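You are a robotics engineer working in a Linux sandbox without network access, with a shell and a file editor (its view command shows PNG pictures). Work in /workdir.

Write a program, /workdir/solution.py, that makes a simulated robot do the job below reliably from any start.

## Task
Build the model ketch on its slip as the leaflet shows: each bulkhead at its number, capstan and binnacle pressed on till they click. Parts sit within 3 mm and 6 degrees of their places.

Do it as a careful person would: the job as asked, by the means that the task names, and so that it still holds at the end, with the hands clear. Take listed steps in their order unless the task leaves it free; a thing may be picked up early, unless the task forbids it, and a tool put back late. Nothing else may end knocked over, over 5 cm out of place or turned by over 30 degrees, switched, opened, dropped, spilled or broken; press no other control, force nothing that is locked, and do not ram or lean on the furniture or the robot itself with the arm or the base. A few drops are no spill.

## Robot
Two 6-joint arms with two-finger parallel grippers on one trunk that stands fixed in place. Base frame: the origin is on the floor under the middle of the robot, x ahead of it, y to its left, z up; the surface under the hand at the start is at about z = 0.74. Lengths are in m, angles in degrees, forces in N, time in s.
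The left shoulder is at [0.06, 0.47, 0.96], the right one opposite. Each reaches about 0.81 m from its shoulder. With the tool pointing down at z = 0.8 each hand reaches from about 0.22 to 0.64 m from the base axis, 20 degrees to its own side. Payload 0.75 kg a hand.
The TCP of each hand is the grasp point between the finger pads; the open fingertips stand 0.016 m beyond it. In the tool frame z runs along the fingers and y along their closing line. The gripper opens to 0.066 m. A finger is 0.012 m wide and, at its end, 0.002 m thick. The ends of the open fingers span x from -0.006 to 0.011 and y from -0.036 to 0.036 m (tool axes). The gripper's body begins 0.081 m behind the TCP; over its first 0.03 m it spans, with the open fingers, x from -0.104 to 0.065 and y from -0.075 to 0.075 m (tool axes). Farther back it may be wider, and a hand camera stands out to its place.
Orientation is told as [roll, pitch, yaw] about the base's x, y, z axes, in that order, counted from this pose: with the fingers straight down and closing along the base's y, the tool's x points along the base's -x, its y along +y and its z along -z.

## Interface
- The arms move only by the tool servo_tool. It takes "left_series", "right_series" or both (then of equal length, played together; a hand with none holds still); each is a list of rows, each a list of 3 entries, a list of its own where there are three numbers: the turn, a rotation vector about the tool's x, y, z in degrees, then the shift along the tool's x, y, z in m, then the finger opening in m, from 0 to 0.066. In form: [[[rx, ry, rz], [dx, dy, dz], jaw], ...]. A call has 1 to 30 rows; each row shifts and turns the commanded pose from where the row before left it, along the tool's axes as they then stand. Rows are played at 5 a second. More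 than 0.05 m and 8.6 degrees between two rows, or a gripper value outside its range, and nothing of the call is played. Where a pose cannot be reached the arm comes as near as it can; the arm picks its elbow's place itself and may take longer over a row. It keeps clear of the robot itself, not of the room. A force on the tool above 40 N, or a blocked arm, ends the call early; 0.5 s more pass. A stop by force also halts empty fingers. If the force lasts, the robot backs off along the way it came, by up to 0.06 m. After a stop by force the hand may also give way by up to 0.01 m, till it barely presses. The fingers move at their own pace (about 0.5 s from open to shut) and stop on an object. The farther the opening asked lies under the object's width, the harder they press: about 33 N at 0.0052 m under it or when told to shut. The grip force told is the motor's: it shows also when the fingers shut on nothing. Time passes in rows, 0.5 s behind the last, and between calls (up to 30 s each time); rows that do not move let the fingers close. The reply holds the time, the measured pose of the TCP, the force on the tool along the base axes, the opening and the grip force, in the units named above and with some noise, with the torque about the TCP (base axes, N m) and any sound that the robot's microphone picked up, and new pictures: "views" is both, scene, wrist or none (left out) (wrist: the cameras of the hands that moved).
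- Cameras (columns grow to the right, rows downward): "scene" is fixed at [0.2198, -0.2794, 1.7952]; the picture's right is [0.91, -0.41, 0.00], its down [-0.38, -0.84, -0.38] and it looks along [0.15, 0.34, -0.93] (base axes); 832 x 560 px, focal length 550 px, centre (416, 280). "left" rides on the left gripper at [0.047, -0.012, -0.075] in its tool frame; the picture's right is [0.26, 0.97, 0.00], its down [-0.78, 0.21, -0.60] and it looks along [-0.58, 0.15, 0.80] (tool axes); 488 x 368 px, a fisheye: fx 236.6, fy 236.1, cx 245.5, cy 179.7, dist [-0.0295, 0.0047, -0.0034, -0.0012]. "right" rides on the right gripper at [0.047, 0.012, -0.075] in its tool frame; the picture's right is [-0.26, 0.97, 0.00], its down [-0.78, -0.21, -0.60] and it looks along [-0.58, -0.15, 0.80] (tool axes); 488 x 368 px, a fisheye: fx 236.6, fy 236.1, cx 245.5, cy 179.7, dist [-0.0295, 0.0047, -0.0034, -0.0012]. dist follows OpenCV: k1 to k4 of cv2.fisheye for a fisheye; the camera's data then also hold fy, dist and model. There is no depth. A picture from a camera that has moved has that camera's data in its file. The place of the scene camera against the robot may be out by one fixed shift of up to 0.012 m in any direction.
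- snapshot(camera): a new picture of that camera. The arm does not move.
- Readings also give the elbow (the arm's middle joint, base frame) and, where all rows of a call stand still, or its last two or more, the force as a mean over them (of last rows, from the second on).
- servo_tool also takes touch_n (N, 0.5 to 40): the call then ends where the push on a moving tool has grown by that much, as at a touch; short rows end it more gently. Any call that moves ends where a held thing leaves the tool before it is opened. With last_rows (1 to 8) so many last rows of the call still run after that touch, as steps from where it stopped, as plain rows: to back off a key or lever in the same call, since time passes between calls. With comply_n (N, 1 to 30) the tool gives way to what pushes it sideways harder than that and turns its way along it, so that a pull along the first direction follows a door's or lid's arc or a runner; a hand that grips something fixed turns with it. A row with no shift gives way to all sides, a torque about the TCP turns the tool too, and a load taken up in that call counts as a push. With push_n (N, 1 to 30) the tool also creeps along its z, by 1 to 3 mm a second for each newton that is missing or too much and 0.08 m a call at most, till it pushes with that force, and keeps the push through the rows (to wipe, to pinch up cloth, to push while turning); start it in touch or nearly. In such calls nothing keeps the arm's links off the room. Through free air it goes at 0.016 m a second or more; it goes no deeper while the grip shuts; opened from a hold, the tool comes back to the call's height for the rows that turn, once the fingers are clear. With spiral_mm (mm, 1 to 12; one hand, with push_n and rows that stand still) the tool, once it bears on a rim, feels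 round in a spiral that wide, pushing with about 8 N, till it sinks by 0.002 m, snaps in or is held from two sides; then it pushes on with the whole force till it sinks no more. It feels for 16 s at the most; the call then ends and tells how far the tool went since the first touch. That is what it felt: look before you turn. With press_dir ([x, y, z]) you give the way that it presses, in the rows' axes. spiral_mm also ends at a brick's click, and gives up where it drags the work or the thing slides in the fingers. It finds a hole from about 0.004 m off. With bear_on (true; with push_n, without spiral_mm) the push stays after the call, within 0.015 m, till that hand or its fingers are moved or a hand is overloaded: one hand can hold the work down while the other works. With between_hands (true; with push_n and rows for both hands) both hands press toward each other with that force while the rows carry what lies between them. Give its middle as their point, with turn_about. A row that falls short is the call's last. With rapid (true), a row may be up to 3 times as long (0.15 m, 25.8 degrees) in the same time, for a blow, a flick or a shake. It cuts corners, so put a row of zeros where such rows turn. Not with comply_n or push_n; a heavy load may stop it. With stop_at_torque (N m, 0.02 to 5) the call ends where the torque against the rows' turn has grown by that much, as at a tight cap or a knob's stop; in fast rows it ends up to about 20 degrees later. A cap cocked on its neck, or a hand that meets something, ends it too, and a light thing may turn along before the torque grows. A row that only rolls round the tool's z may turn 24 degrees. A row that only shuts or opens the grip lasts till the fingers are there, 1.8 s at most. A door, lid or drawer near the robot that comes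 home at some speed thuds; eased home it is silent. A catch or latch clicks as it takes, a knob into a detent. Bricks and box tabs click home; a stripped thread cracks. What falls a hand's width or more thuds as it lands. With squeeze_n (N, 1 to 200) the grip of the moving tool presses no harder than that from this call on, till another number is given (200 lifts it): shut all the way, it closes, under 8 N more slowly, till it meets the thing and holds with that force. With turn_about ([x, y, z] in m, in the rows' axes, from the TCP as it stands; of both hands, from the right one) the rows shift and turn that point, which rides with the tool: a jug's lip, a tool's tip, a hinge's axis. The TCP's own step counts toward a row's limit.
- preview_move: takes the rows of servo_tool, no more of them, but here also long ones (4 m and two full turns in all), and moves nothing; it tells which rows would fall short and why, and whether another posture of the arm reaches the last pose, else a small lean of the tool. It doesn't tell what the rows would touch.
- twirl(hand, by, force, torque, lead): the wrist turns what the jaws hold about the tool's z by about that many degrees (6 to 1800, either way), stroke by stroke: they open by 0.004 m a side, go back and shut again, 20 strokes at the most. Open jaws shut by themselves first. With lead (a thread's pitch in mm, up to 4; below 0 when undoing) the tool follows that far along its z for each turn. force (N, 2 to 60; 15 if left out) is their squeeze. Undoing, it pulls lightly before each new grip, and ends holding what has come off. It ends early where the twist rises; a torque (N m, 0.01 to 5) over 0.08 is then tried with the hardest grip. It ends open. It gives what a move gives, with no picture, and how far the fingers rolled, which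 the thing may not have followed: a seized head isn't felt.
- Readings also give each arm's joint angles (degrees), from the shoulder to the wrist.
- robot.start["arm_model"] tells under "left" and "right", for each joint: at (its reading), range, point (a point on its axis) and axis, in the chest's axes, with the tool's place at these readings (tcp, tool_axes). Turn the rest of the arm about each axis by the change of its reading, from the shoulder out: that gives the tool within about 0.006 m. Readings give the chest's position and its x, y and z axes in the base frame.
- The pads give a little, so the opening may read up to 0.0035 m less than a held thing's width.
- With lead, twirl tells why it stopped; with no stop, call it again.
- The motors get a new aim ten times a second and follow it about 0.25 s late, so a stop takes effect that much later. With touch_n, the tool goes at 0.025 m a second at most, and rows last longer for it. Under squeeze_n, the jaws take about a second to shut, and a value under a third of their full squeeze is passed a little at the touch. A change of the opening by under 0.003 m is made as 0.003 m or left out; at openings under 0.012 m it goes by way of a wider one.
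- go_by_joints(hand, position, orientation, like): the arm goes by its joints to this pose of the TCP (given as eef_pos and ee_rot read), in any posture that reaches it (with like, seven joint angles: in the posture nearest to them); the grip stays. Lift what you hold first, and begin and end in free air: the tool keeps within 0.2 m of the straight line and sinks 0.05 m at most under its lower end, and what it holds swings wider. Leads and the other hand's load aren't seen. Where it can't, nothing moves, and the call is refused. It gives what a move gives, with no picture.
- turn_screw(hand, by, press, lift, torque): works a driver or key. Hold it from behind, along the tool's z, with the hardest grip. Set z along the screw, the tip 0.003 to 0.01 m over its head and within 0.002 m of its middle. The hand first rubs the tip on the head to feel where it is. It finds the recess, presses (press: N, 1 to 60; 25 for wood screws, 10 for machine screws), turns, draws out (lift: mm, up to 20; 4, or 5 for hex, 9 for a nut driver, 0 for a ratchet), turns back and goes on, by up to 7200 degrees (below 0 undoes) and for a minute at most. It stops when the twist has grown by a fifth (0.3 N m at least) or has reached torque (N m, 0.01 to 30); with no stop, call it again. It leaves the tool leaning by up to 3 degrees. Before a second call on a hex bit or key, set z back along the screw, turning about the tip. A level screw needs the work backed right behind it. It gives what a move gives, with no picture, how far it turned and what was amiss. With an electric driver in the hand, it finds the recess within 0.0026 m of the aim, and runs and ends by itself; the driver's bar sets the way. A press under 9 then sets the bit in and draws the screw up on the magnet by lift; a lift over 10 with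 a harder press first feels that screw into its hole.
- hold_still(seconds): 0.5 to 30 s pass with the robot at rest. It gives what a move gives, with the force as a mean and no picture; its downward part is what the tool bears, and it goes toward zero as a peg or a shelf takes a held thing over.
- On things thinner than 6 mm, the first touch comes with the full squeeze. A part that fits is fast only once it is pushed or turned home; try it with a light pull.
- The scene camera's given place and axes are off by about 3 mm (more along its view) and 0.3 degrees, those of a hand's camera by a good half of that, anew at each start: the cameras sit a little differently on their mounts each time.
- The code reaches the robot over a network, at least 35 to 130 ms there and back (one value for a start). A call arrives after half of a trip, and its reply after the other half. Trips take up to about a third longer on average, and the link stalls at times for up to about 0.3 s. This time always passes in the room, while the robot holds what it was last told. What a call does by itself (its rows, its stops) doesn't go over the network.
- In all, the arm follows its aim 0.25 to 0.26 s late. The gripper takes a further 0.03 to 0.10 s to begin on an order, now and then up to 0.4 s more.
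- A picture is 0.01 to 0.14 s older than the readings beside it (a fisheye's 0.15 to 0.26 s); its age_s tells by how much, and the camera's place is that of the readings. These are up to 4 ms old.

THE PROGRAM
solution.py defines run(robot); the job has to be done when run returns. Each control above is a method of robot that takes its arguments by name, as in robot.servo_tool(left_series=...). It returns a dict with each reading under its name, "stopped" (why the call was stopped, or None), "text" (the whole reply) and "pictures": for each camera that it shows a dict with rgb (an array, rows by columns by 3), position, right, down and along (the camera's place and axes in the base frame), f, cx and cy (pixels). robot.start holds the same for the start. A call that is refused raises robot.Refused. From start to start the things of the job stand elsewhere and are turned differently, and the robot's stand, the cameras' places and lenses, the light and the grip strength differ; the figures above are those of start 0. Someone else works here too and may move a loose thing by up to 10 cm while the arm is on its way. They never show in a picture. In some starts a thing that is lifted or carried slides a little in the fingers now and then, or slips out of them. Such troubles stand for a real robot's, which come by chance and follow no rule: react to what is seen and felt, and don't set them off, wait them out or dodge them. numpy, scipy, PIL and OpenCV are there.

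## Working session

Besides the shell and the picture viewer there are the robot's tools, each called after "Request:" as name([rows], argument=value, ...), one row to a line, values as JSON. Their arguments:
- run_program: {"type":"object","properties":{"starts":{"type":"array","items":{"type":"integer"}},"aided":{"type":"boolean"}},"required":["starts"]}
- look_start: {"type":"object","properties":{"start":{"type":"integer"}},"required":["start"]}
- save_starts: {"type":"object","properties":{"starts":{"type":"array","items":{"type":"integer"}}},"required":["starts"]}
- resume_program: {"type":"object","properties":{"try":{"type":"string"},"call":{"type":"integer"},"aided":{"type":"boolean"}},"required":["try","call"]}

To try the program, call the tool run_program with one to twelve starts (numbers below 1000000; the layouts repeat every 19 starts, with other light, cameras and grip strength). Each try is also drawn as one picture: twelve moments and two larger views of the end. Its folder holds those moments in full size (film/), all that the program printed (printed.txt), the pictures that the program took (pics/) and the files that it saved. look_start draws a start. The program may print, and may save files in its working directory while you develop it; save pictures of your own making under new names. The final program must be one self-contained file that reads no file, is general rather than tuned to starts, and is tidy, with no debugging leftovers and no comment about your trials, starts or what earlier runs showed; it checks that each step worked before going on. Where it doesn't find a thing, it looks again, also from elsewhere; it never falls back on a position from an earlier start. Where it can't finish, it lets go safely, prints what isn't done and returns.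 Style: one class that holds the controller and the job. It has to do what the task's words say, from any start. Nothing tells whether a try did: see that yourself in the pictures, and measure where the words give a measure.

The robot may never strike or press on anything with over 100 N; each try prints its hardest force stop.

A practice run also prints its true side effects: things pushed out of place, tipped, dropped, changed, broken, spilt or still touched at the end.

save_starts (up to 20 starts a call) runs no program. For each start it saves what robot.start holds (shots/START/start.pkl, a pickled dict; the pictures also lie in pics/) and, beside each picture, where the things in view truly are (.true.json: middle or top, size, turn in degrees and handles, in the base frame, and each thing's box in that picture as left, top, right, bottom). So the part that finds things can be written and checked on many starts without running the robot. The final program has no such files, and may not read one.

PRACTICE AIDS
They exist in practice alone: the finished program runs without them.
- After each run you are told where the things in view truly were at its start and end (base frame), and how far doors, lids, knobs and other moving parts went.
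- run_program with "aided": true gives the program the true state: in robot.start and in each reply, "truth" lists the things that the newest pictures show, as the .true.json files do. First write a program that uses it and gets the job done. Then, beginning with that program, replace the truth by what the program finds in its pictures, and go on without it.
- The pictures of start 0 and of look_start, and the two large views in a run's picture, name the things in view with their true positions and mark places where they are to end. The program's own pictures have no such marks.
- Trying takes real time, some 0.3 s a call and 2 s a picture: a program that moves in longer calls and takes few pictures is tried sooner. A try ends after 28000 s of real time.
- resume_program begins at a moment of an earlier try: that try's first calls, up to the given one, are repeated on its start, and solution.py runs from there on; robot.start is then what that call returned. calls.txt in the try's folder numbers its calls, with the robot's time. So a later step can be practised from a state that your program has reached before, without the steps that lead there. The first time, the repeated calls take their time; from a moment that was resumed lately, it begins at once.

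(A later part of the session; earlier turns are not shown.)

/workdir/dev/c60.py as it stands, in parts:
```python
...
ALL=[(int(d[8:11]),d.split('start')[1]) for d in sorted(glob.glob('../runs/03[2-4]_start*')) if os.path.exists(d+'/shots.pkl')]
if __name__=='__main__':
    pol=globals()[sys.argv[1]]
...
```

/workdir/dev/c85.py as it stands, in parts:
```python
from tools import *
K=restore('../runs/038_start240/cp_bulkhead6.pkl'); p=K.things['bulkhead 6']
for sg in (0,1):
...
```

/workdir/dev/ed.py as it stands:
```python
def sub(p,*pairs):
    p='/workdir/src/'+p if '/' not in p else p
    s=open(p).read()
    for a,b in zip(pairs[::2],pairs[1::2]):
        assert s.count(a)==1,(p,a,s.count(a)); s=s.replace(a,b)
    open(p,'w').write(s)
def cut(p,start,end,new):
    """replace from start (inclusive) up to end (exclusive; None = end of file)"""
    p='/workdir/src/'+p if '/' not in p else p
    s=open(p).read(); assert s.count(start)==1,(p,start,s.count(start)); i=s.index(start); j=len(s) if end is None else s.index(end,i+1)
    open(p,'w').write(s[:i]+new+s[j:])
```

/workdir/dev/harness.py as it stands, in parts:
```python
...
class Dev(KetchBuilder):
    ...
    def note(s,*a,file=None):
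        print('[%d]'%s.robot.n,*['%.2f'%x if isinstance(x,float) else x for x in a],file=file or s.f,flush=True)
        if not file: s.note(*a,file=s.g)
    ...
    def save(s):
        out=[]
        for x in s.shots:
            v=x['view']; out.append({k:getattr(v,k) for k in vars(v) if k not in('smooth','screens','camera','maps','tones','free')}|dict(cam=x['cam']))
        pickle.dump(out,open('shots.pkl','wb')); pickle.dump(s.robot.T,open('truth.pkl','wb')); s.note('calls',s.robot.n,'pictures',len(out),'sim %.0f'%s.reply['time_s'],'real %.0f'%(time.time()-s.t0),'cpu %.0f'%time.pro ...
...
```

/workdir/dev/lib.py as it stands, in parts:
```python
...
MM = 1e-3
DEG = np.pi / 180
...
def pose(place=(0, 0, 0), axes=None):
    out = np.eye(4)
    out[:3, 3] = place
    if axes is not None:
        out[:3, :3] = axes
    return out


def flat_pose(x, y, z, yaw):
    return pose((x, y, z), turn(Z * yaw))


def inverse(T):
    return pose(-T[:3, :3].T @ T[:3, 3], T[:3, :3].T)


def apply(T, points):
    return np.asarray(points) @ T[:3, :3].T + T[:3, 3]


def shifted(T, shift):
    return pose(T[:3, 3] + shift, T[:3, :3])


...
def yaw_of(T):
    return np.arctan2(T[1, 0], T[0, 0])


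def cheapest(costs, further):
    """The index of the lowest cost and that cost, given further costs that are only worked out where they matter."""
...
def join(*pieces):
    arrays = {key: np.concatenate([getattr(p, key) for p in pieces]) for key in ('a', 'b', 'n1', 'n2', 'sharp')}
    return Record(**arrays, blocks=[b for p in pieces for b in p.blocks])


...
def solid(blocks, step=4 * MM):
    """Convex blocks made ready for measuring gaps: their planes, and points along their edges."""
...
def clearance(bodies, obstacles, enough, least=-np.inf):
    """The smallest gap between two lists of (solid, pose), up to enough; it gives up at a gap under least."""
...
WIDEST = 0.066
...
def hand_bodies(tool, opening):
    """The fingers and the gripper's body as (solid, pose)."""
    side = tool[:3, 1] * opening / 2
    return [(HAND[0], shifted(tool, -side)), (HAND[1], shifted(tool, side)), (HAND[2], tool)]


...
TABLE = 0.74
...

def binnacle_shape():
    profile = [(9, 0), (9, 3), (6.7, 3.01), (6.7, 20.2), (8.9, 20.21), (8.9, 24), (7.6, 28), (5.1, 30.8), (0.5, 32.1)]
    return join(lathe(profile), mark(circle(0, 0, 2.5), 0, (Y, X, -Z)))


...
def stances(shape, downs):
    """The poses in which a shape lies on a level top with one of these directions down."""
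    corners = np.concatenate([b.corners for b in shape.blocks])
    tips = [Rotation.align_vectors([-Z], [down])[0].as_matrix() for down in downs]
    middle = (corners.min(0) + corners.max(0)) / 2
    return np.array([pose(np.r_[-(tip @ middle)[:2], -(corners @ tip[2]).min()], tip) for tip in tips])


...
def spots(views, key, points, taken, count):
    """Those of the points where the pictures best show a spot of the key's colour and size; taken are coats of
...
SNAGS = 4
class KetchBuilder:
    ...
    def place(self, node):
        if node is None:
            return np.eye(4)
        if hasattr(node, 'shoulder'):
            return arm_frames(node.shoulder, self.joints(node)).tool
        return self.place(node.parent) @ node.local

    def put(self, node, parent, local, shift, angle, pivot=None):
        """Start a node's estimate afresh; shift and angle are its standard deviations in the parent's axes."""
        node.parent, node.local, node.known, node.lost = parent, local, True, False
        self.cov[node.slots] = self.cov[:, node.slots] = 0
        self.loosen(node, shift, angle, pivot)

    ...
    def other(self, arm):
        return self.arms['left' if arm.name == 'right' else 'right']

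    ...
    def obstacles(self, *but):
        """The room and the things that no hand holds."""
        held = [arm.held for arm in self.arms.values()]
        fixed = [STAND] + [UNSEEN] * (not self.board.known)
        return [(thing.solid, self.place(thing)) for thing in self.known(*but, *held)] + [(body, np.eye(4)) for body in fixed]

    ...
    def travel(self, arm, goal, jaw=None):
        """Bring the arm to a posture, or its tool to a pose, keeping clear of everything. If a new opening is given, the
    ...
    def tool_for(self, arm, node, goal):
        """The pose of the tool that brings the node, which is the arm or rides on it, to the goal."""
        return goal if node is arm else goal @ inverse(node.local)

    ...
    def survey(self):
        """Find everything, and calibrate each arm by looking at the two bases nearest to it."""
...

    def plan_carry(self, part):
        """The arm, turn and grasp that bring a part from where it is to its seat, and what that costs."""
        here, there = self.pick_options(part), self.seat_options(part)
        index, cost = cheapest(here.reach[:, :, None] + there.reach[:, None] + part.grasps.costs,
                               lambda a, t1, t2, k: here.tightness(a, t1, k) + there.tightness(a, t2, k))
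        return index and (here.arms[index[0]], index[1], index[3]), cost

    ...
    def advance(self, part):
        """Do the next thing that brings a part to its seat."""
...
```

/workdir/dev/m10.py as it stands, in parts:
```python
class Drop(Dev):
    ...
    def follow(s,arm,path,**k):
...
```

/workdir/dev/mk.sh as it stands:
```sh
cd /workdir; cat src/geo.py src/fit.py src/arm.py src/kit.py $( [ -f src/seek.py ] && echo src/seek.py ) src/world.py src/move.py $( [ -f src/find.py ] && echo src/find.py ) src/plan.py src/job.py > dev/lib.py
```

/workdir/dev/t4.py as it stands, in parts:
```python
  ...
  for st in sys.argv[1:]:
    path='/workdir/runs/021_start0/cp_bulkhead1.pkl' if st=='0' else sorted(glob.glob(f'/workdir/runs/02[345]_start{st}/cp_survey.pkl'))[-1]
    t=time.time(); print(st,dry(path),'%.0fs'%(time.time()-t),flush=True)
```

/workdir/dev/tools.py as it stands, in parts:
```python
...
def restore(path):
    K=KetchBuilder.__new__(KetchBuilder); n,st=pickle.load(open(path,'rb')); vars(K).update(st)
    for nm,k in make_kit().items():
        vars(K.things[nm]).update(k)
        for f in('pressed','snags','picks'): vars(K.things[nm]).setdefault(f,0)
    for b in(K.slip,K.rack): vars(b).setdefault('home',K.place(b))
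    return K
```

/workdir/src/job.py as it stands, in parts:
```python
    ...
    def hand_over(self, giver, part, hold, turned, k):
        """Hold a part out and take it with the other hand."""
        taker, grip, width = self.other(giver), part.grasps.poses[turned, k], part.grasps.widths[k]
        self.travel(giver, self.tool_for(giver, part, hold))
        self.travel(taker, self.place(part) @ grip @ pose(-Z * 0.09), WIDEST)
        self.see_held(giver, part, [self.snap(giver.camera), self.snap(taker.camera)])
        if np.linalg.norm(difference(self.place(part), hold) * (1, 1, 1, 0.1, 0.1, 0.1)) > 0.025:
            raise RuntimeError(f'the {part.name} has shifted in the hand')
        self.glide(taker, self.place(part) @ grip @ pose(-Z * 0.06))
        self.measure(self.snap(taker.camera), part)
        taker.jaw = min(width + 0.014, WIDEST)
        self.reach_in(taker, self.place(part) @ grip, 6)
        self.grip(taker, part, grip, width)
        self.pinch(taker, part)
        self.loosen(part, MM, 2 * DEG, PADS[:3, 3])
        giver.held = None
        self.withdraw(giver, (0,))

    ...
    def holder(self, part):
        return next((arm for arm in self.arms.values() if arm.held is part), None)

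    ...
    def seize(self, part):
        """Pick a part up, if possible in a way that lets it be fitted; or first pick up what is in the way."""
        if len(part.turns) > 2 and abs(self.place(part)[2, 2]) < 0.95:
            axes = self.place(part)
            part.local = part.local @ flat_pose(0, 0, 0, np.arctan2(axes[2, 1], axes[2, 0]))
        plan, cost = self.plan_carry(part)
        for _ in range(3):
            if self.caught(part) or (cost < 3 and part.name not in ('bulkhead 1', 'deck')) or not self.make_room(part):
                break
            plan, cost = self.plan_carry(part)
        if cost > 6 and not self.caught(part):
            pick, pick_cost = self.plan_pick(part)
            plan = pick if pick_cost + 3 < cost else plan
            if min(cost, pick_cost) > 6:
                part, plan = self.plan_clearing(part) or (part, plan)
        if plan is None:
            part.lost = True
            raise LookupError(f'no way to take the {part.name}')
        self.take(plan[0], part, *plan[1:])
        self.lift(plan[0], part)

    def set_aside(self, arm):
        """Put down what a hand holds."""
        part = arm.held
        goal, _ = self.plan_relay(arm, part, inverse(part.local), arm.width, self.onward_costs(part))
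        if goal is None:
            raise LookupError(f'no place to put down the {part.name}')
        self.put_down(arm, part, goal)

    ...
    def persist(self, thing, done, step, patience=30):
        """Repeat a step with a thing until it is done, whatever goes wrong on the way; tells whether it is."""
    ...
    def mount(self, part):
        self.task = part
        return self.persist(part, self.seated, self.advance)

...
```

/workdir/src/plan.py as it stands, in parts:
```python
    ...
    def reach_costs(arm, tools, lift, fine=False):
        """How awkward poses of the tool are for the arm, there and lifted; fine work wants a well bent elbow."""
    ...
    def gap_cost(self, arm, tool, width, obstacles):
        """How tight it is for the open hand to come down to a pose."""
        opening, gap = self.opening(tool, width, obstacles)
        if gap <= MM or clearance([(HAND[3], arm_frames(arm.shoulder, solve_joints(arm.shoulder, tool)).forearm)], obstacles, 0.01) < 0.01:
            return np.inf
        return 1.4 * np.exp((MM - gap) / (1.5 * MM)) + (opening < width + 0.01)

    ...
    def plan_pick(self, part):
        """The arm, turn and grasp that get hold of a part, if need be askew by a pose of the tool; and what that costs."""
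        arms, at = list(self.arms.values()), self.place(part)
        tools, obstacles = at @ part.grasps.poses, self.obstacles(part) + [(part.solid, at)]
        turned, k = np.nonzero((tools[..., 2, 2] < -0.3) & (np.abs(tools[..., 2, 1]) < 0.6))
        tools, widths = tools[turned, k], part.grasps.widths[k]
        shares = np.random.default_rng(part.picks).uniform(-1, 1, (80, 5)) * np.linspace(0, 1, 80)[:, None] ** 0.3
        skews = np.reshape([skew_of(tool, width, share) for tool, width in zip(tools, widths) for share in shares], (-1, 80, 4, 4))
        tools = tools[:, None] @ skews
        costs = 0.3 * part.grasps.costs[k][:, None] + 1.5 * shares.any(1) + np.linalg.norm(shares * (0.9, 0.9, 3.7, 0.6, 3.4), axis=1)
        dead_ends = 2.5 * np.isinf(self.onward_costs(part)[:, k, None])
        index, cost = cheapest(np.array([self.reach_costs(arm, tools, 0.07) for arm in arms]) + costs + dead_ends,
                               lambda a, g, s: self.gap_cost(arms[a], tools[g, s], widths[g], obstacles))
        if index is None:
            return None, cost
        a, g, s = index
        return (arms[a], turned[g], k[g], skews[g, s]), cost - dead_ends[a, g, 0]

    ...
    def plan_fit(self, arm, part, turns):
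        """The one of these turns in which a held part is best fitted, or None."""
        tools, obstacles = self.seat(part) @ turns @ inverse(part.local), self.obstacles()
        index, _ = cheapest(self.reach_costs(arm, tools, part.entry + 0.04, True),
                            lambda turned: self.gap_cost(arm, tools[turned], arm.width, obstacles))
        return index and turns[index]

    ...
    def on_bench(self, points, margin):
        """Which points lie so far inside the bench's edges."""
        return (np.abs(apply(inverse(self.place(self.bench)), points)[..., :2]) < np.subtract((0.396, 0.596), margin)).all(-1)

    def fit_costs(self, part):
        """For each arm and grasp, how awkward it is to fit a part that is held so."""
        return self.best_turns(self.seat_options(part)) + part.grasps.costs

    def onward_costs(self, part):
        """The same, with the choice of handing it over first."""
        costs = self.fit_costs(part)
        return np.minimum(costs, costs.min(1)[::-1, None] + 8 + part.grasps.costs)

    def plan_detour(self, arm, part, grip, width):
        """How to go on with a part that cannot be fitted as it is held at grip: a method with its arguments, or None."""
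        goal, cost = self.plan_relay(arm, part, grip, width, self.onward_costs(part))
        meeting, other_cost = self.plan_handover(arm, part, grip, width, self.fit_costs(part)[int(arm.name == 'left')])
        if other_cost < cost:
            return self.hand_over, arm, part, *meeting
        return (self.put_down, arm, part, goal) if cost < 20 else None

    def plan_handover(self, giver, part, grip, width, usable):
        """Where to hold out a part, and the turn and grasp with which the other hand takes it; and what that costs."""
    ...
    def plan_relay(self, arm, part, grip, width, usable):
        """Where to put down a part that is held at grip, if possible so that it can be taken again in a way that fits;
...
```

```bash
cd /workdir && diff -r bak/ctx13 src | grep -c '^[<>]'; sed -n '/def plan_detour/,/choosing where a base/p' src/plan.py | head -75
```

```text
104
    def plan_detour(self, arm, part, grip, width):
        """How to go on with a part that cannot be fitted as it is held at grip: a method with its arguments, or None."""
        goal, cost = self.plan_relay(arm, part, grip, width, self.onward_costs(part))
        meeting, other_cost = self.plan_handover(arm, part, grip, width, self.fit_costs(part)[int(arm.name == 'left')])
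        if other_cost < cost:
            return self.hand_over, arm, part, *meeting
        return (self.put_down, arm, part, goal) if cost < 20 else None

    def plan_handover(self, giver, part, grip, width, usable):
        """Where to hold out a part, and the turn and grasp with which the other hand takes it; and what that costs."""
        taker, holding = self.other(giver), hand_bodies(grip, min(width + 0.014, WIDEST))
        fingers, costs = part.grasps.poses, np.tile(usable, (len(part.turns), 1))
        for turned, k in zip(*np.nonzero(np.isfinite(costs))):
            way = [hand_bodies(fingers[turned, k] @ pose(-Z * back), min(part.grasps.widths[k] + 0.014, WIDEST)) for back in (0, 0.02, 0.04)]
            gap = clearance(sum(way, []), holding, 0.012, 3 * MM)
            free = gap > 3 * MM and clearance(sum(way, []), [(part.solid, np.eye(4))], MM, MM) >= MM
            costs[turned, k] += np.exp((5 * MM - gap) / (2 * MM)) if free else np.inf
        turned, k = np.unravel_index(np.argsort(costs, axis=None)[:30], costs.shape)
        random = np.random.default_rng(0)
        holds = np.tile(np.eye(4), (12000, 1, 1))
        holds[:, :3, :3] = Rotation.random(len(holds), random).as_matrix()
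        holds[:, :3, 3] = random.uniform((0.26, -0.15, 0.92), (0.46, 0.15, 1.08), (len(holds), 3))
        giving = self.reach_costs(giver, holds @ grip, 0)
        holds, giving = holds[giving < 1.5], giving[giving < 1.5]
        taking = [self.reach_costs(taker, holds[:, None] @ fingers[turned, k] @ pose(-Z * back), 0) for back in (0, 0.09)]
        obstacles = self.obstacles(part)

        def crowding(h, g):
            tools = holds[h] @ grip, holds[h] @ fingers[turned[g], k[g]] @ pose(-Z * 0.09)
            first, second = [self.bodies(arm, solve_joints(arm.shoulder, tool), WIDEST) for arm, tool in zip((giver, taker), tools)]
            return 0 if min(clearance(first + second, obstacles, 0.05), clearance(first, second, 0.05) + 0.01) >= 0.045 else np.inf

        total = giving[:, None] + np.maximum(*taking) + costs[turned, k]
        index, cost = cheapest(np.where(total < total.min(initial=20) + 1.5, total, np.inf), crowding)
        return index and (holds[index[0]], turned[index[1]], k[index[1]]), cost

    def plan_relay(self, arm, part, grip, width, usable):
        """Where to put down a part that is held at grip, if possible so that it can be taken again in a way that fits;
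        and what that costs, which is 20 or more where it cannot."""
        obstacles, table = self.obstacles(part), [(self.bench.solid, self.place(self.bench))]
        spots = [p for x in np.arange(0.22, 0.56, 0.03) for y in np.arange(-0.56, 0.57, 0.04) for p in [np.array([x, y, TABLE])]]
        spots += [apply(self.place(self.board), (x, y, MAT * MM)) for x in (-0.1, -0.05, 0, 0.05) for y in (0, 0.03, 0.06)]
        room = min(part.solid.radius, 0.035) + 0.02
        ball = solid(lathe([(room / MM, 2), (room / MM, 40)], count=8).blocks, 0.01)
        spots = [p for p in spots if self.on_bench(p, room) and clearance([(ball, pose(p))], obstacles, MM, MM) >= MM]
        spots = np.array([flat_pose(*p, yaw) for p in spots[::len(spots) // 40 + 1] for yaw in np.arange(0, 360, 30) * DEG])
        lying = [stance for stance in part.stances if apply(stance, part.solid.centre)[2] < 0.02]
        places, costs = [], []
        for stance in (lying + list(stances(part.shape, [-self.place(part)[2, :3]]))) * bool(len(spots)):
            tools = spots[0] @ stance @ part.grasps.poses
            turned, k = np.nonzero((tools[..., 2, 2] < -0.5) & (np.abs(tools[..., 2, 1]) < 0.2) & np.isfinite(usable).any(0))
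            gaps = np.array([self.gap_cost(arm, tools[i, j], part.grasps.widths[j], table) for i, j in zip(turned, k)])
            again = spots[:, None] @ stance @ part.grasps.poses[turned, k]
            onward = [self.reach_costs(a, again, 0.07) + gaps + cost[k] for a, cost in zip(self.arms.values(), usable)]
            onward = np.min(onward, axis=(0, 2), initial=20) if len(places) < len(lying) else 25
            places.append(spots @ stance)
            costs.append(self.reach_costs(arm, places[-1] @ grip, 0.07) + onward)

        def tightness(s, k):
            core = apply(places[s][k], (part.solid.points + part.solid.centre) / 2)
            borne, inland = (self.on_bench(core, margin).all() for margin in (0.01, 0.08))
            clear = borne and clearance([(part.solid, shifted(places[s][k], Z * 0.015))], obstacles, 0.012) >= 0.012
            return self.gap_cost(arm, places[s][k] @ grip, width, obstacles) + (not inland) if clear else np.inf

        index, cost = cheapest(np.array(costs), tightness)
        return index and places[index[0]][index[1]], cost

    # ------------------------------------------------------------ choosing where a base should stand
```

```bash
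cd /workdir/dev && cat > p1.py <<'E'
from ed import *
cut('plan.py',"        places, costs = [], []\n        for stance in (lying","        index, cost = cheapest(np.array(costs), tightness)",
'''        arms, places, costs, retakes = list(self.arms.values()), [], [], []
        for stance in (lying + list(stances(part.shape, [-self.place(part)[2, :3]]))) * bool(len(spots)):
            tools = spots[0] @ stance @ part.grasps.poses
            turned, k = np.nonzero((tools[..., 2, 2] < -0.5) & (np.abs(tools[..., 2, 1]) < 0.2) & np.isfinite(usable).any(0))
            gaps = np.array([self.gap_cost(arm, tools[i, j], part.grasps.widths[j], table) for i, j in zip(turned, k)])
            again = spots[:, None] @ stance @ part.grasps.poses[turned, k]
            ways = np.stack([self.reach_costs(a, again, 0.07) + gaps + cost[k] for a, cost in zip(arms, usable)], 1)
            onward = ways.min((1, 2), initial=20) if len(places) < len(lying) else np.full(len(spots), 25)
            places.append(spots @ stance)
            costs.append(self.reach_costs(arm, places[-1] @ grip, 0.07) + onward)
            retakes.append((np.where(ways < onward[:, None, None] + 1, ways, np.inf), again, part.grasps.widths[k], onward))

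        def hemmed_in(s, k):
            ways, again, widths, onward = retakes[s]
            free = (np.isfinite(self.gap_cost(arms[a], again[k, g], widths[g], obstacles))
                    for a, g in np.argwhere(np.isfinite(ways[k])))
            return 0 if onward[k] >= 20 or any(free) else 20 - onward[k]

        def tightness(s, k):
            core = apply(places[s][k], (part.solid.points + part.solid.centre) / 2)
            borne, inland = (self.on_bench(core, margin).all() for margin in (0.01, 0.08))
            clear = borne and clearance([(part.solid, shifted(places[s][k], Z * 0.015))], obstacles, 0.012) >= 0.012
            cost = self.gap_cost(arm, places[s][k] @ grip, width, obstacles) + (not inland) if clear else np.inf
            return cost + hemmed_in(s, k) if np.isfinite(cost) else cost

''')
sub('plan.py',
"""        goal, cost = self.plan_relay(arm, part, grip, width, self.onward_costs(part))
        meeting, other_cost = self.plan_handover(arm, part, grip, width, self.fit_costs(part)[int(arm.name == 'left')])
""",
"""        usable = self.onward_costs(part)
        goal, cost = self.plan_relay(arm, part, grip, width, usable)
        meeting, other_cost = self.plan_handover(arm, part, grip, width, usable[int(arm.name == 'left')])
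""",
"dead_ends = 2.5 *","dead_ends = 4 *")
sub('job.py',
"""        self.travel(giver, self.tool_for(giver, part, hold))
""","""        part.grasps.costs[k] += 0.3
        self.travel(giver, self.tool_for(giver, part, hold))
""")
E
PYTHONPATH=. python3 p1.py && sh mk.sh; cat > c84.py <<'E'
from tools import *
import time
def br(T): return (T[:3,3].round(3).tolist(),round(yaw_of(T)/DEG))
for run,cp,name in (('038_start240','bulkhead6','bulkhead 6'),('038_start240','bulkhead1','bulkhead 1'),('038_start235','bulkhead7','bulkhead 7'),('038_start241','bulkhead4','bulkhead 4'),('038_start241','cabin','cabin'),('038_start241','binnacle','binnacle'),('038_start241','dinghy','dinghy')):
  for spot,st in (((.49,.545),0),((.25,.3),1)):
    K=restore(f'../runs/{run}/cp_{cp}.pkl'); p=K.things[name]; p.touched=True
    K.put(p,None,flat_pose(*spot,TABLE,1.0)@p.stances[st if 'bulk' in name else -1-st],MM,DEG)
    out=[]; t=time.time()
    print(name,spot,'fit',K.fit_costs(p).min(1))
    for it in range(5):
        arm=K.holder(p)
        if arm is None:
            plan,c=K.plan_pick(p)
            if plan is None: out.append('no pick'); break
            arm,tu,k,sk=plan
        grip=p.grasps.poses[0,k]; w=p.grasps.widths[k]
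        K.put(p,arm,inverse(grip),MM,DEG); arm.held=p; arm.width=w
        if K.plan_fit(arm,p,p.turns) is not None: out.append((arm.name,int(k),'FIT')); break
        d=K.plan_detour(arm,p,grip,w); out.append((arm.name,int(k),round(float(c),1),d and d[0].__name__,d and br(d[3])))
        if not d: break
        arm.held=None; arm.width=.066
        if d[0].__name__=='hand_over': K.other(arm).held=p; k=d[5]
        else: K.put(p,None,d[3],MM,DEG)
    print('   ',out,'%.0fs'%(time.time()-t))
E
python3 c84.py
```

```text
bulkhead 6 (0.49, 0.545) fit [0.376   inf]
    [('left', 55, 0.8, 'hand_over', ([0.345, 0.04, 1.048], 166)), ('right', 38, 0.8, 'hand_over', ([0.441, -0.042, 0.99], -174)), ('left', 46, 'FIT')] 3s
bulkhead 6 (0.25, 0.3) fit [0.376   inf]
    [('left', 65, 2.7, 'hand_over', ([0.26, -0.007, 1.015], 81)), ('right', 42, 2.7, 'hand_over', ([0.375, -0.066, 0.949], 97)), ('left', 38, 'FIT')] 3s
bulkhead 1 (0.49, 0.545) fit [3.869 0.656]
    [('left', 31, 0.8, 'hand_over', ([0.345, 0.024, 0.949], 67)), ('right', 18, 'FIT')] 3s
bulkhead 1 (0.25, 0.3) fit [3.869 0.656]
    [('left', 41, 2.7, 'hand_over', ([0.26, -0.007, 1.015], 81)), ('right', 23, 'FIT')] 4s
bulkhead 7 (0.49, 0.545) fit [0.307   inf]
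    ['no pick'] 1s
bulkhead 7 (0.25, 0.3) fit [0.307   inf]
    [('left', 65, 2.7, 'hand_over', ([0.26, -0.007, 1.015], 81)), ('right', 42, 2.7, 'hand_over', ([0.375, -0.066, 0.949], 97)), ('left', 38, 'FIT')] 4s
bulkhead 4 (0.49, 0.545) fit [0.235   inf]
    [('left', 55, 0.9, 'hand_over', ([0.285, 0.025, 1.018], 119)), ('right', 38, 0.9, 'hand_over', ([0.441, -0.042, 0.99], -174)), ('left', 20, 'FIT')] 4s
bulkhead 4 (0.25, 0.3) fit [0.235   inf]
    ['no pick'] 1s
cabin (0.49, 0.545) fit [0.113 1.672]
    [('left', 28, 0.4, 'hand_over', ([0.423, 0.003, 1.036], 124)), ('right', 54, 'FIT')] 3s
cabin (0.25, 0.3) fit [0.113 1.672]
    [('left', 35, 6.1, None, None)] 14s
binnacle (0.49, 0.545) fit [0.094 5.083]
    [('left', 60, 0.4, 'hand_over', ([0.386, -0.014, 1.056], 164)), ('right', 32, 'FIT')] 16s
binnacle (0.25, 0.3) fit [0.094 5.083]
    [('left', 71, 1.9, 'put_down', ([0.46, 0.544, 0.749], 90)), ('left', 85, 0.6, 'put_down', ([0.416, 0.552, 0.749], -150)), ('left', 81, 0.7, 'put_down', ([0.49, 0.544, 0.749], -90)), ('left', 81, 0.5, 'put_down', ([0.49, 0.544, 0.749], -90)), ('left', 81, 0.5, 'put_down', ([0.49, 0.544, 0.749], -90))] 63s
dinghy (0.49, 0.545) fit [0.278 0.926]
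    [('left', 96, 0.4, 'hand_over', ([0.438, 0.036, 1.056], 177)), ('right', 24, 0.4, 'put_down', ([0.49, -0.4, 0.74], 120)), ('right', 1, 0.4, 'put_down', ([0.49, -0.4, 0.74], -60)), ('right', 3, 0.4, 'put_down', ([0.49, -0.4, 0.74], -60)), ('right', 3, 0.4, 'put_down', ([0.49, -0.4, 0.74], -60))] 26s
dinghy (0.25, 0.3) fit [0.278 0.926]
    [('left', 54, 'FIT')] 3s
```

```bash
cd /workdir/dev && cat > p1.py <<'E'
from ed import *
cut('plan.py',"        usable = self.onward_costs(part)\n","    def plan_handover(",
'''        for costs in self.fit_costs, self.onward_costs:
            usable = costs(part)
            goal, cost = self.plan_relay(arm, part, grip, width, usable)
            meeting, other_cost = self.plan_handover(arm, part, grip, width, usable[int(arm.name == 'left')])
            if min(cost, other_cost) < 20:
                return (self.hand_over, arm, part, *meeting) if other_cost < cost else (self.put_down, arm, part, goal)
        return None

''')
E
PYTHONPATH=. python3 p1.py && sh mk.sh; cat > c84.py <<'E'
from tools import *
import time
def br(T): return '(%.2f %.2f %.2f)'%tuple(T[:3,3])
class Done(Exception): pass
def sim(K,p,out):
    def hold(arm,part,k):
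        K.put(part,arm,inverse(part.grasps.poses[0,k]),MM,DEG); arm.held=part; arm.width=part.grasps.widths[k]; part.grasps.costs[k]+=.3
    def take(arm,part,t,k,sk=np.eye(4)): part.picks+=1; hold(arm,part,k); part.snags=SNAGS*(sk[1,1]<.98); out.append(f'take {arm.name[0]} {part.name[:4]} {k}'+'!'*(part.snags>0))
    def put_down(arm,part,goal): arm.held=None; arm.width=.066; K.put(part,None,goal,MM,DEG); out.append('down '+br(goal))
    def hand_over(g,part,h,t,k): g.held=None; g.width=.066; hold(K.other(g),part,k); out.append(f'over {k}')
    def fit(*a): out.append('FIT'); raise Done
    def drag(b,goal): b.local=goal; out.append('drag')
    K.take,K.put_down,K.hand_over,K.fit,K.drag,K.lift=take,put_down,hand_over,fit,drag,lambda *a:0
    try:
        for i in range(9): K.advance(p)
    except Done: pass
    except LookupError as e: out.append(str(e))
if __name__=='__main__':
  rng=np.random.default_rng(int(sys.argv[1]))
  import glob
  cps=[f for f in sorted(glob.glob('../runs/03[68]_start*/cp_*.pkl')) if not any(w in f for w in('survey','review','stuck','deck'))]
  for f in rng.choice(cps,int(sys.argv[2])):
    K=restore(f); name=f.split('cp_')[1][:-4].replace('bulkhead','bulkhead ').replace('mast',' mast'); p=K.things[name]; p.touched=True
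    for _ in range(100):
        st=rng.integers(2 if 'bulk' in name else len(p.stances)); T=flat_pose(rng.uniform(.24,.55),rng.uniform(-.5,.5),TABLE,rng.uniform(0,6.3))@p.stances[st]
        if clearance([(p.solid,shifted(T,Z*.004))],K.obstacles(p),.003)>.002: break
    K.put(p,None,T,MM,DEG); out=[]; t=time.time(); sim(K,p,out)
    print('OK ' if out[-1]=='FIT' else 'BAD',f.split('/')[2],name,st,br(T),'%.0fs'%(time.time()-t),', '.join(out),flush=True)
E
(timeout 550 python3 c84.py 1 30 > ../v/o1.txt 2>&1 &  timeout 550 python3 c84.py 2 30 > ../v/o2.txt 2>&1; wait); cat ../v/o1.txt ../v/o2.txt | cut -c1-230 | awk '/^BAD/ || /over/ || !/^OK/' ; cat ../v/o1.txt ../v/o2.txt | cut -c1-3 | sort | uniq -c
```

```text
Traceback (most recent call last):
  File "/workdir/dev/c84.py", line 27, in <module>
    K.put(p,None,T,MM,DEG); out=[]; t=time.time(); sim(K,p,out)
                                                   ~~~^^^^^^^^^
  File "/workdir/dev/c84.py", line 15, in sim
    for i in range(9): K.advance(p)
                       ~~~~~~~~~^^^
  File "/workdir/dev/lib.py", line 2346, in advance
    self.seize(part)
    ~~~~~~~~~~^^^^^^
  File "/workdir/dev/lib.py", line 2322, in seize
    self.take(plan[0], part, *plan[1:])
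    ~~~~~~~~~^^^^^^^^^^^^^^^^^^^^^^^^^^
  File "/workdir/dev/c84.py", line 8, in take
    def take(arm,part,t,k,sk=np.eye(4)): part.picks+=1; hold(arm,part,k); part.snags=SNAGS*(sk[1,1]<.98); out.append(f'take {arm.name[0]} {part.name[:4]} {k}'+'!'*(part.snags>0))
                                                                                                                                                               ~~~^^~~~~~~~~~~~~~
TypeError: can't multiply sequence by non-int of type 'numpy.bool'
Traceback (most recent call last):
  File "/workdir/dev/c84.py", line 27, in <module>
    K.put(p,None,T,MM,DEG); out=[]; t=time.time(); sim(K,p,out)
                                                   ~~~^^^^^^^^^
  File "/workdir/dev/c84.py", line 15, in sim
    for i in range(9): K.advance(p)
                       ~~~~~~~~~^^^
  File "/workdir/dev/lib.py", line 2346, in advance
    self.seize(part)
    ~~~~~~~~~~^^^^^^
  File "/workdir/dev/lib.py", line 2322, in seize
    self.take(plan[0], part, *plan[1:])
    ~~~~~~~~~^^^^^^^^^^^^^^^^^^^^^^^^^^
  File "/workdir/dev/c84.py", line 8, in take
    def take(arm,part,t,k,sk=np.eye(4)): part.picks+=1; hold(arm,part,k); part.snags=SNAGS*(sk[1,1]<.98); out.append(f'take {arm.name[0]} {part.name[:4]} {k}'+'!'*(part.snags>0))
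                                                                                                                                                               ~~~^^~~~~~~~~~~~~~
TypeError: can't multiply sequence by non-int of type 'numpy.bool'
     20    
     10   F
      2 Tra
      2 Typ
```

```bash
cd /workdir/dev && sed -i "s/'!'\*(part.snags>0)/'!'*bool(part.snags>0)/" c84.py; (timeout 550 python3 c84.py 1 30 > ../v/o1.txt 2>&1 &  timeout 550 python3 c84.py 2 30 > ../v/o2.txt 2>&1; wait); cat ../v/o1.txt ../v/o2.txt | cut -c1-230 | awk '/^BAD/ || /over.*over/ || !/^OK/' ; cat ../v/o1.txt ../v/o2.txt | cut -c1-3 | sort | uniq -c
```

```text
OK  038_start239 bulkhead 3 1 (0.50 0.10 0.74) 6s take l bulk 55, over 38, over 44, FIT
BAD 036_start215 bulkhead 6 0 (0.23 0.19 0.74) 2s no way to take the bulkhead 6
BAD 036_start223 bulkhead 1 1 (0.36 -0.47 0.74) 116s drag, take r bulk 33, down (0.40 -0.08 0.74), take r bulk 31, down (0.40 -0.08 0.74), take r bulk 31, down (0.40 -0.08 0.74), take r bulk 31, down (0.40 -0.08 0.74), take r bulk
BAD 036_start222 bulkhead 6 0 (0.45 0.11 0.74) 1s no way to take the bulkhead 6
BAD 036_start211 bulkhead 7 0 (0.22 -0.20 0.74) 2s no way to take the bulkhead 7
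OK  038_start240 bulkhead 6 0 (0.28 0.44 0.74) 5s take l bulk 65, over 42, over 38, FIT
OK  036_start217 bulkhead 6 1 (0.46 0.09 0.74) 6s take l bulk 57, over 42, over 38, FIT
OK  036_start217 bulkhead 5 0 (0.50 0.14 0.74) 6s take l bulk 55, over 38, over 42, FIT
OK  038_start232 bulkhead 6 0 (0.55 0.26 0.74) 5s take l bulk 55, over 38, over 42, FIT
OK  036_start214 bulkhead 5 1 (0.23 0.49 0.74) 7s take l bulk 65, over 42, over 38, FIT
OK  036_start228 bulkhead 7 1 (0.57 0.10 0.74) 6s take l bulk 59, over 10, over 46, FIT
OK  036_start217 bulkhead 6 1 (0.45 0.26 0.74) 6s take l bulk 55, over 38, over 42, FIT
      4 BAD
     56 OK 
```

```bash
cd /workdir/dev && cat > c86.py <<'E'
from c84 import *
K=restore('../runs/036_start223/cp_bulkhead1.pkl'); p=K.things['bulkhead 1']; p.touched=True
K.put(p,None,flat_pose(.36,-.47,TABLE,1.)@p.stances[1],MM,DEG)
for n in ('plan_carry','plan_pick','plan_relay','plan_handover'):
    def w(n=n,f=getattr(K,n)):
        def g(*a):
            t=time.time(); r=f(*a); print(n,'%.1f'%r[1],[getattr(x,'name',x) for x in r[0][:3]] if n in('plan_carry','plan_pick') and r[0] else '','%.0fs'%(time.time()-t)); return r
        return g
    setattr(K,n,w())
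out=[]; sim(K,p,out); print(out); print(K.fit_costs(p).round(1), K.place(K.slip)[:3,3])
E
timeout 300 python3 c86.py | head -40
```

```text
plan_carry inf  0s
plan_carry inf  0s
plan_pick 1.2 ['right', np.int64(0), np.int64(31)] 0s
plan_relay 20.8  1s
plan_handover inf  12s
plan_relay 12.0  1s
plan_handover inf  12s
plan_carry inf  0s
plan_pick 1.2 ['right', np.int64(0), np.int64(31)] 0s
plan_relay 20.8  1s
plan_handover inf  12s
plan_relay 12.0  1s
plan_handover inf  12s
plan_carry inf  0s
plan_pick 1.2 ['right', np.int64(0), np.int64(33)] 0s
plan_relay 20.8  1s
plan_handover inf  4s
plan_relay 12.3  1s
plan_handover inf  4s
plan_carry inf  0s
plan_pick 1.3 ['right', np.int64(0), np.int64(33)] 0s
plan_relay 20.8  1s
plan_handover inf  4s
plan_relay 12.4  1s
plan_handover inf  5s
plan_carry inf  0s
plan_pick 1.3 ['right', np.int64(0), np.int64(31)] 0s
['drag', 'take r bulk 31', 'down (0.40 -0.08 0.74)', 'take r bulk 31', 'down (0.40 -0.08 0.74)', 'take r bulk 33', 'down (0.41 -0.07 0.74)', 'take r bulk 33', 'down (0.40 -0.08 0.74)', 'take r bulk 31']
[[inf inf inf inf inf inf 4.3 4.7 1.5 1.7 1.2 1.4 1.2 1.4 1.  1.1 inf inf inf inf inf inf inf inf inf inf inf inf inf inf inf inf inf inf inf inf inf inf inf inf inf
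  inf]
 [inf inf inf inf inf inf 0.4 0.5 0.5 0.7 0.2 0.4 0.5 0.7 0.3 0.4 1.3 1.5 1.1 1.3 2.2 2.4 2.  2.1 inf inf inf inf inf inf inf inf inf inf inf inf inf inf inf inf inf
  inf]] [0.311 0.048 0.74 ]
```

```bash
cd /workdir/dev && cat > c87.py <<'E'
from c84 import *
K=restore('../runs/036_start223/cp_bulkhead1.pkl'); p=K.things['bulkhead 1']
for gk in (31,33):
  grip=p.grasps.poses[0,gk]; holding=hand_bodies(grip,.064); F=p.grasps.poses
  for t in (0,1):
    for k in range(6,42):
        way=[hand_bodies(F[t,k]@pose(-Z*b),.02) for b in (0,.02,.04)]
        g=clearance(sum(way,[]),holding,.012,3*MM)
        if g>3*MM: print(gk,t,k,'%.0f'%(g/MM),[round(clearance(hand_bodies(F[t,k]@pose(-Z*b),WIDEST),hand_bodies(grip,WIDEST),.06)/MM) for b in (.06,.09,.11)],end=' | ')
  print()
E
python3 c87.py
```

```text
31 0 24 4 [26, 38, 46] | 31 0 25 5 [26, 41, 47] | 31 0 26 10 [27, 37, 43] | 31 0 27 7 [27, 37, 42] | 31 1 9 3 [18, 32, 50] | 31 1 10 6 [16, 30, 49] | 31 1 11 8 [17, 33, 49] | 31 1 12 7 [21, 34, 45] | 31 1 13 9 [22, 35, 46] | 31 1 14 9 [20, 31, 45] | 31 1 15 10 [21, 32, 47] | 31 1 16 10 [25, 42, 54] | 31 1 17 11 [26, 44, 56] | 31 1 18 10 [24, 41, 51] | 31 1 19 10 [25, 42, 53] | 31 1 20 11 [30, 43, 49] | 31 1 21 12 [31, 44, 50] | 31 1 22 11 [28, 43, 50] | 31 1 23 11 [29, 43, 51] | 31 1 24 12 [35, 46, 56] | 31 1 25 11 [36, 45, 55] | 31 1 26 12 [36, 45, 55] | 31 1 27 12 [35, 46, 56] | 31 1 28 10 [22, 31, 38] | 31 1 29 8 [23, 35, 44] | 31 1 30 12 [58, 60, 60] | 31 1 31 12 [60, 60, 60] | 31 1 32 12 [58, 60, 60] | 31 1 33 12 [60, 60, 60] | 31 1 34 12 [51, 60, 60] | 31 1 35 12 [53, 60, 60] | 31 1 36 12 [50, 60, 60] | 31 1 37 12 [51, 60, 60] | 31 1 38 12 [50, 60, 60] | 31 1 39 12 [51, 60, 60] | 31 1 40 10 [50, 60, 60] | 31 1 41 12 [52, 60, 60] | 
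33 0 24 5 [30, 40, 47] | 33 0 25 5 [29, 41, 47] | 33 0 26 9 [31, 41, 47] | 33 0 27 7 [29, 40, 47] | 33 1 11 4 [16, 33, 49] | 33 1 13 4 [21, 28, 44] | 33 1 14 6 [16, 28, 42] | 33 1 15 8 [18, 28, 45] | 33 1 16 8 [21, 31, 42] | 33 1 17 9 [22, 33, 44] | 33 1 18 8 [21, 30, 40] | 33 1 19 9 [22, 31, 42] | 33 1 20 9 [26, 42, 58] | 33 1 21 10 [27, 44, 60] | 33 1 22 10 [25, 40, 56] | 33 1 23 11 [26, 42, 58] | 33 1 24 12 [36, 44, 52] | 33 1 25 12 [36, 43, 50] | 33 1 26 12 [37, 40, 49] | 33 1 27 12 [37, 42, 48] | 33 1 28 6 [19, 26, 33] | 33 1 29 5 [18, 28, 36] | 33 1 30 12 [58, 60, 60] | 33 1 31 12 [60, 60, 60] | 33 1 32 12 [58, 60, 60] | 33 1 33 12 [60, 60, 60] | 33 1 34 12 [54, 60, 60] | 33 1 35 12 [56, 60, 60] | 33 1 36 12 [54, 60, 60] | 33 1 37 12 [55, 60, 60] | 33 1 38 12 [48, 60, 60] | 33 1 39 12 [50, 60, 60] | 33 1 40 10 [48, 60, 60] | 33 1 41 12 [50, 60, 60] | 
```

```bash
cd /workdir/dev && cat > p1.py <<'E'
from ed import *
sub('plan.py',"for back in (0, 0.09)]","for back in (0, 0.11)]","@ pose(-Z * 0.09)\n","@ pose(-Z * 0.11)\n")
sub('job.py',"@ grip @ pose(-Z * 0.09), WIDEST)","@ grip @ pose(-Z * 0.11), WIDEST)")
E
PYTHONPATH=. python3 p1.py && sh mk.sh; timeout 300 python3 c86.py | head -8; cat > m12.py <<'E'
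E
cat m10.py | sed -n '1,/super().follow(arm,path,\*\*k)/p' > m12.py; cat >> m12.py <<'E'
def run(robot):
    d=Drop(robot)
    try:
        rng=np.random.default_rng(int(1e4*abs(robot.start['left_eef_pos'][0]+3*robot.start['right_eef_pos'][1]))+SEED)
        d.survey(); ok=[]
        ps=[d.parts[k] for k in (0,3,5,6)]; d.parts=ps+d.parts[7:]
        for p in ps:
            d.drop=[p.name,1,rng.uniform(.15,.8)]
            good=d.mount(p); ok.append((p.name,good))
            for a in d.arms.values():
                if a.held: d.persist(a.held,lambda q: not d.holder(q),lambda q: d.set_aside(d.holder(q)),4)
        d.note('UNDONE',[n for n,g in ok if not g])
    except Exception: d.note(traceback.format_exc())
    d.save(); print('\n'*3000)
SEED=0
E
cd ..; sh dev/use.sh m12; cat dev/lg.py
```

```text
plan_carry inf  0s
plan_carry inf  0s
plan_pick 1.2 ['right', np.int64(0), np.int64(31)] 0s
plan_relay 20.8  1s
plan_handover 1.3  0s
['drag', 'take r bulk 31', 'over 15', 'FIT']
[[inf inf inf inf inf inf 4.3 4.7 1.5 1.7 1.2 1.4 1.2 1.4 1.  1.4 inf inf inf inf inf inf inf inf inf inf inf inf inf inf inf inf inf inf inf inf inf inf inf inf inf
  inf]
# compact log: python3 dev/lg.py run start...
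import sys,re,glob
r=sys.argv[1]
for d in ([f'/workdir/runs/{r}_start{s}' for s in sys.argv[2:]] or sorted(glob.glob(f'/workdir/runs/{r}_start*'))):
    out=[]; on=False; last=0; L=open(d+'/log.txt').read().split('\n')
    on=not any('SURVEY' in l for l in L)
    for l in L:
        m=re.match(r'\[(\d+)\] (.*)',l)
        if not m:
            if re.match(r'\w+Error',l): out.append('!!'+l[:150])
            continue
        n,t=int(m.group(1)),re.sub(r' +',' ',m.group(2)).replace('bulkhead ','b').replace('[ ','[')
        if t.startswith('SURVEY'): on=True; out.append(f'S{n}'); last=n; continue
        if not on and not re.search('TROUBLE|REPLY|Trace',t): continue
        if re.match(r'== check|plan_|home |review \d+ \[\]|drag slip|verify|feel True|found (bench|slip|rack|board)',t) or "['heard: snap']" in t: continue
        m=re.match(r'MOUNTED (.*?) \[(.*?)\] \[(.*?)\]',t)
        if m:
            import numpy as np
            e=np.linalg.norm(np.array(m.group(2).split(),float)); a=np.linalg.norm(np.array(m.group(3).split(),float))
            t='%s+%d'%(m.group(1).upper()[:5],n-last)+('(%.1fmm %.1fd)'%(e,a) if e>1.4 or a>2.8 else ''); last=n; out.append(t); continue
        t=re.sub(r'RuntimeError|LookupError|REPLY servo_tool None|\(0\.\d+ -?0\.\d+ 0\.740 y|rec ','',t); t=re.sub(r'^(drag \w+|hand_over|put_down|press_on).*',r'\1',t); t=re.sub(r'^feel False \d+','FF',t)
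        out.append(f'[{n}]'+t[:100])
    ded=[]
    for t in out:
        if ded and re.sub(r'^\[\d+\]','',t)==re.sub(r'^\[\d+\]','',ded[-1]): continue
        ded.append(t)
    print('==',d.split('_start')[1],' '.join(ded))
```

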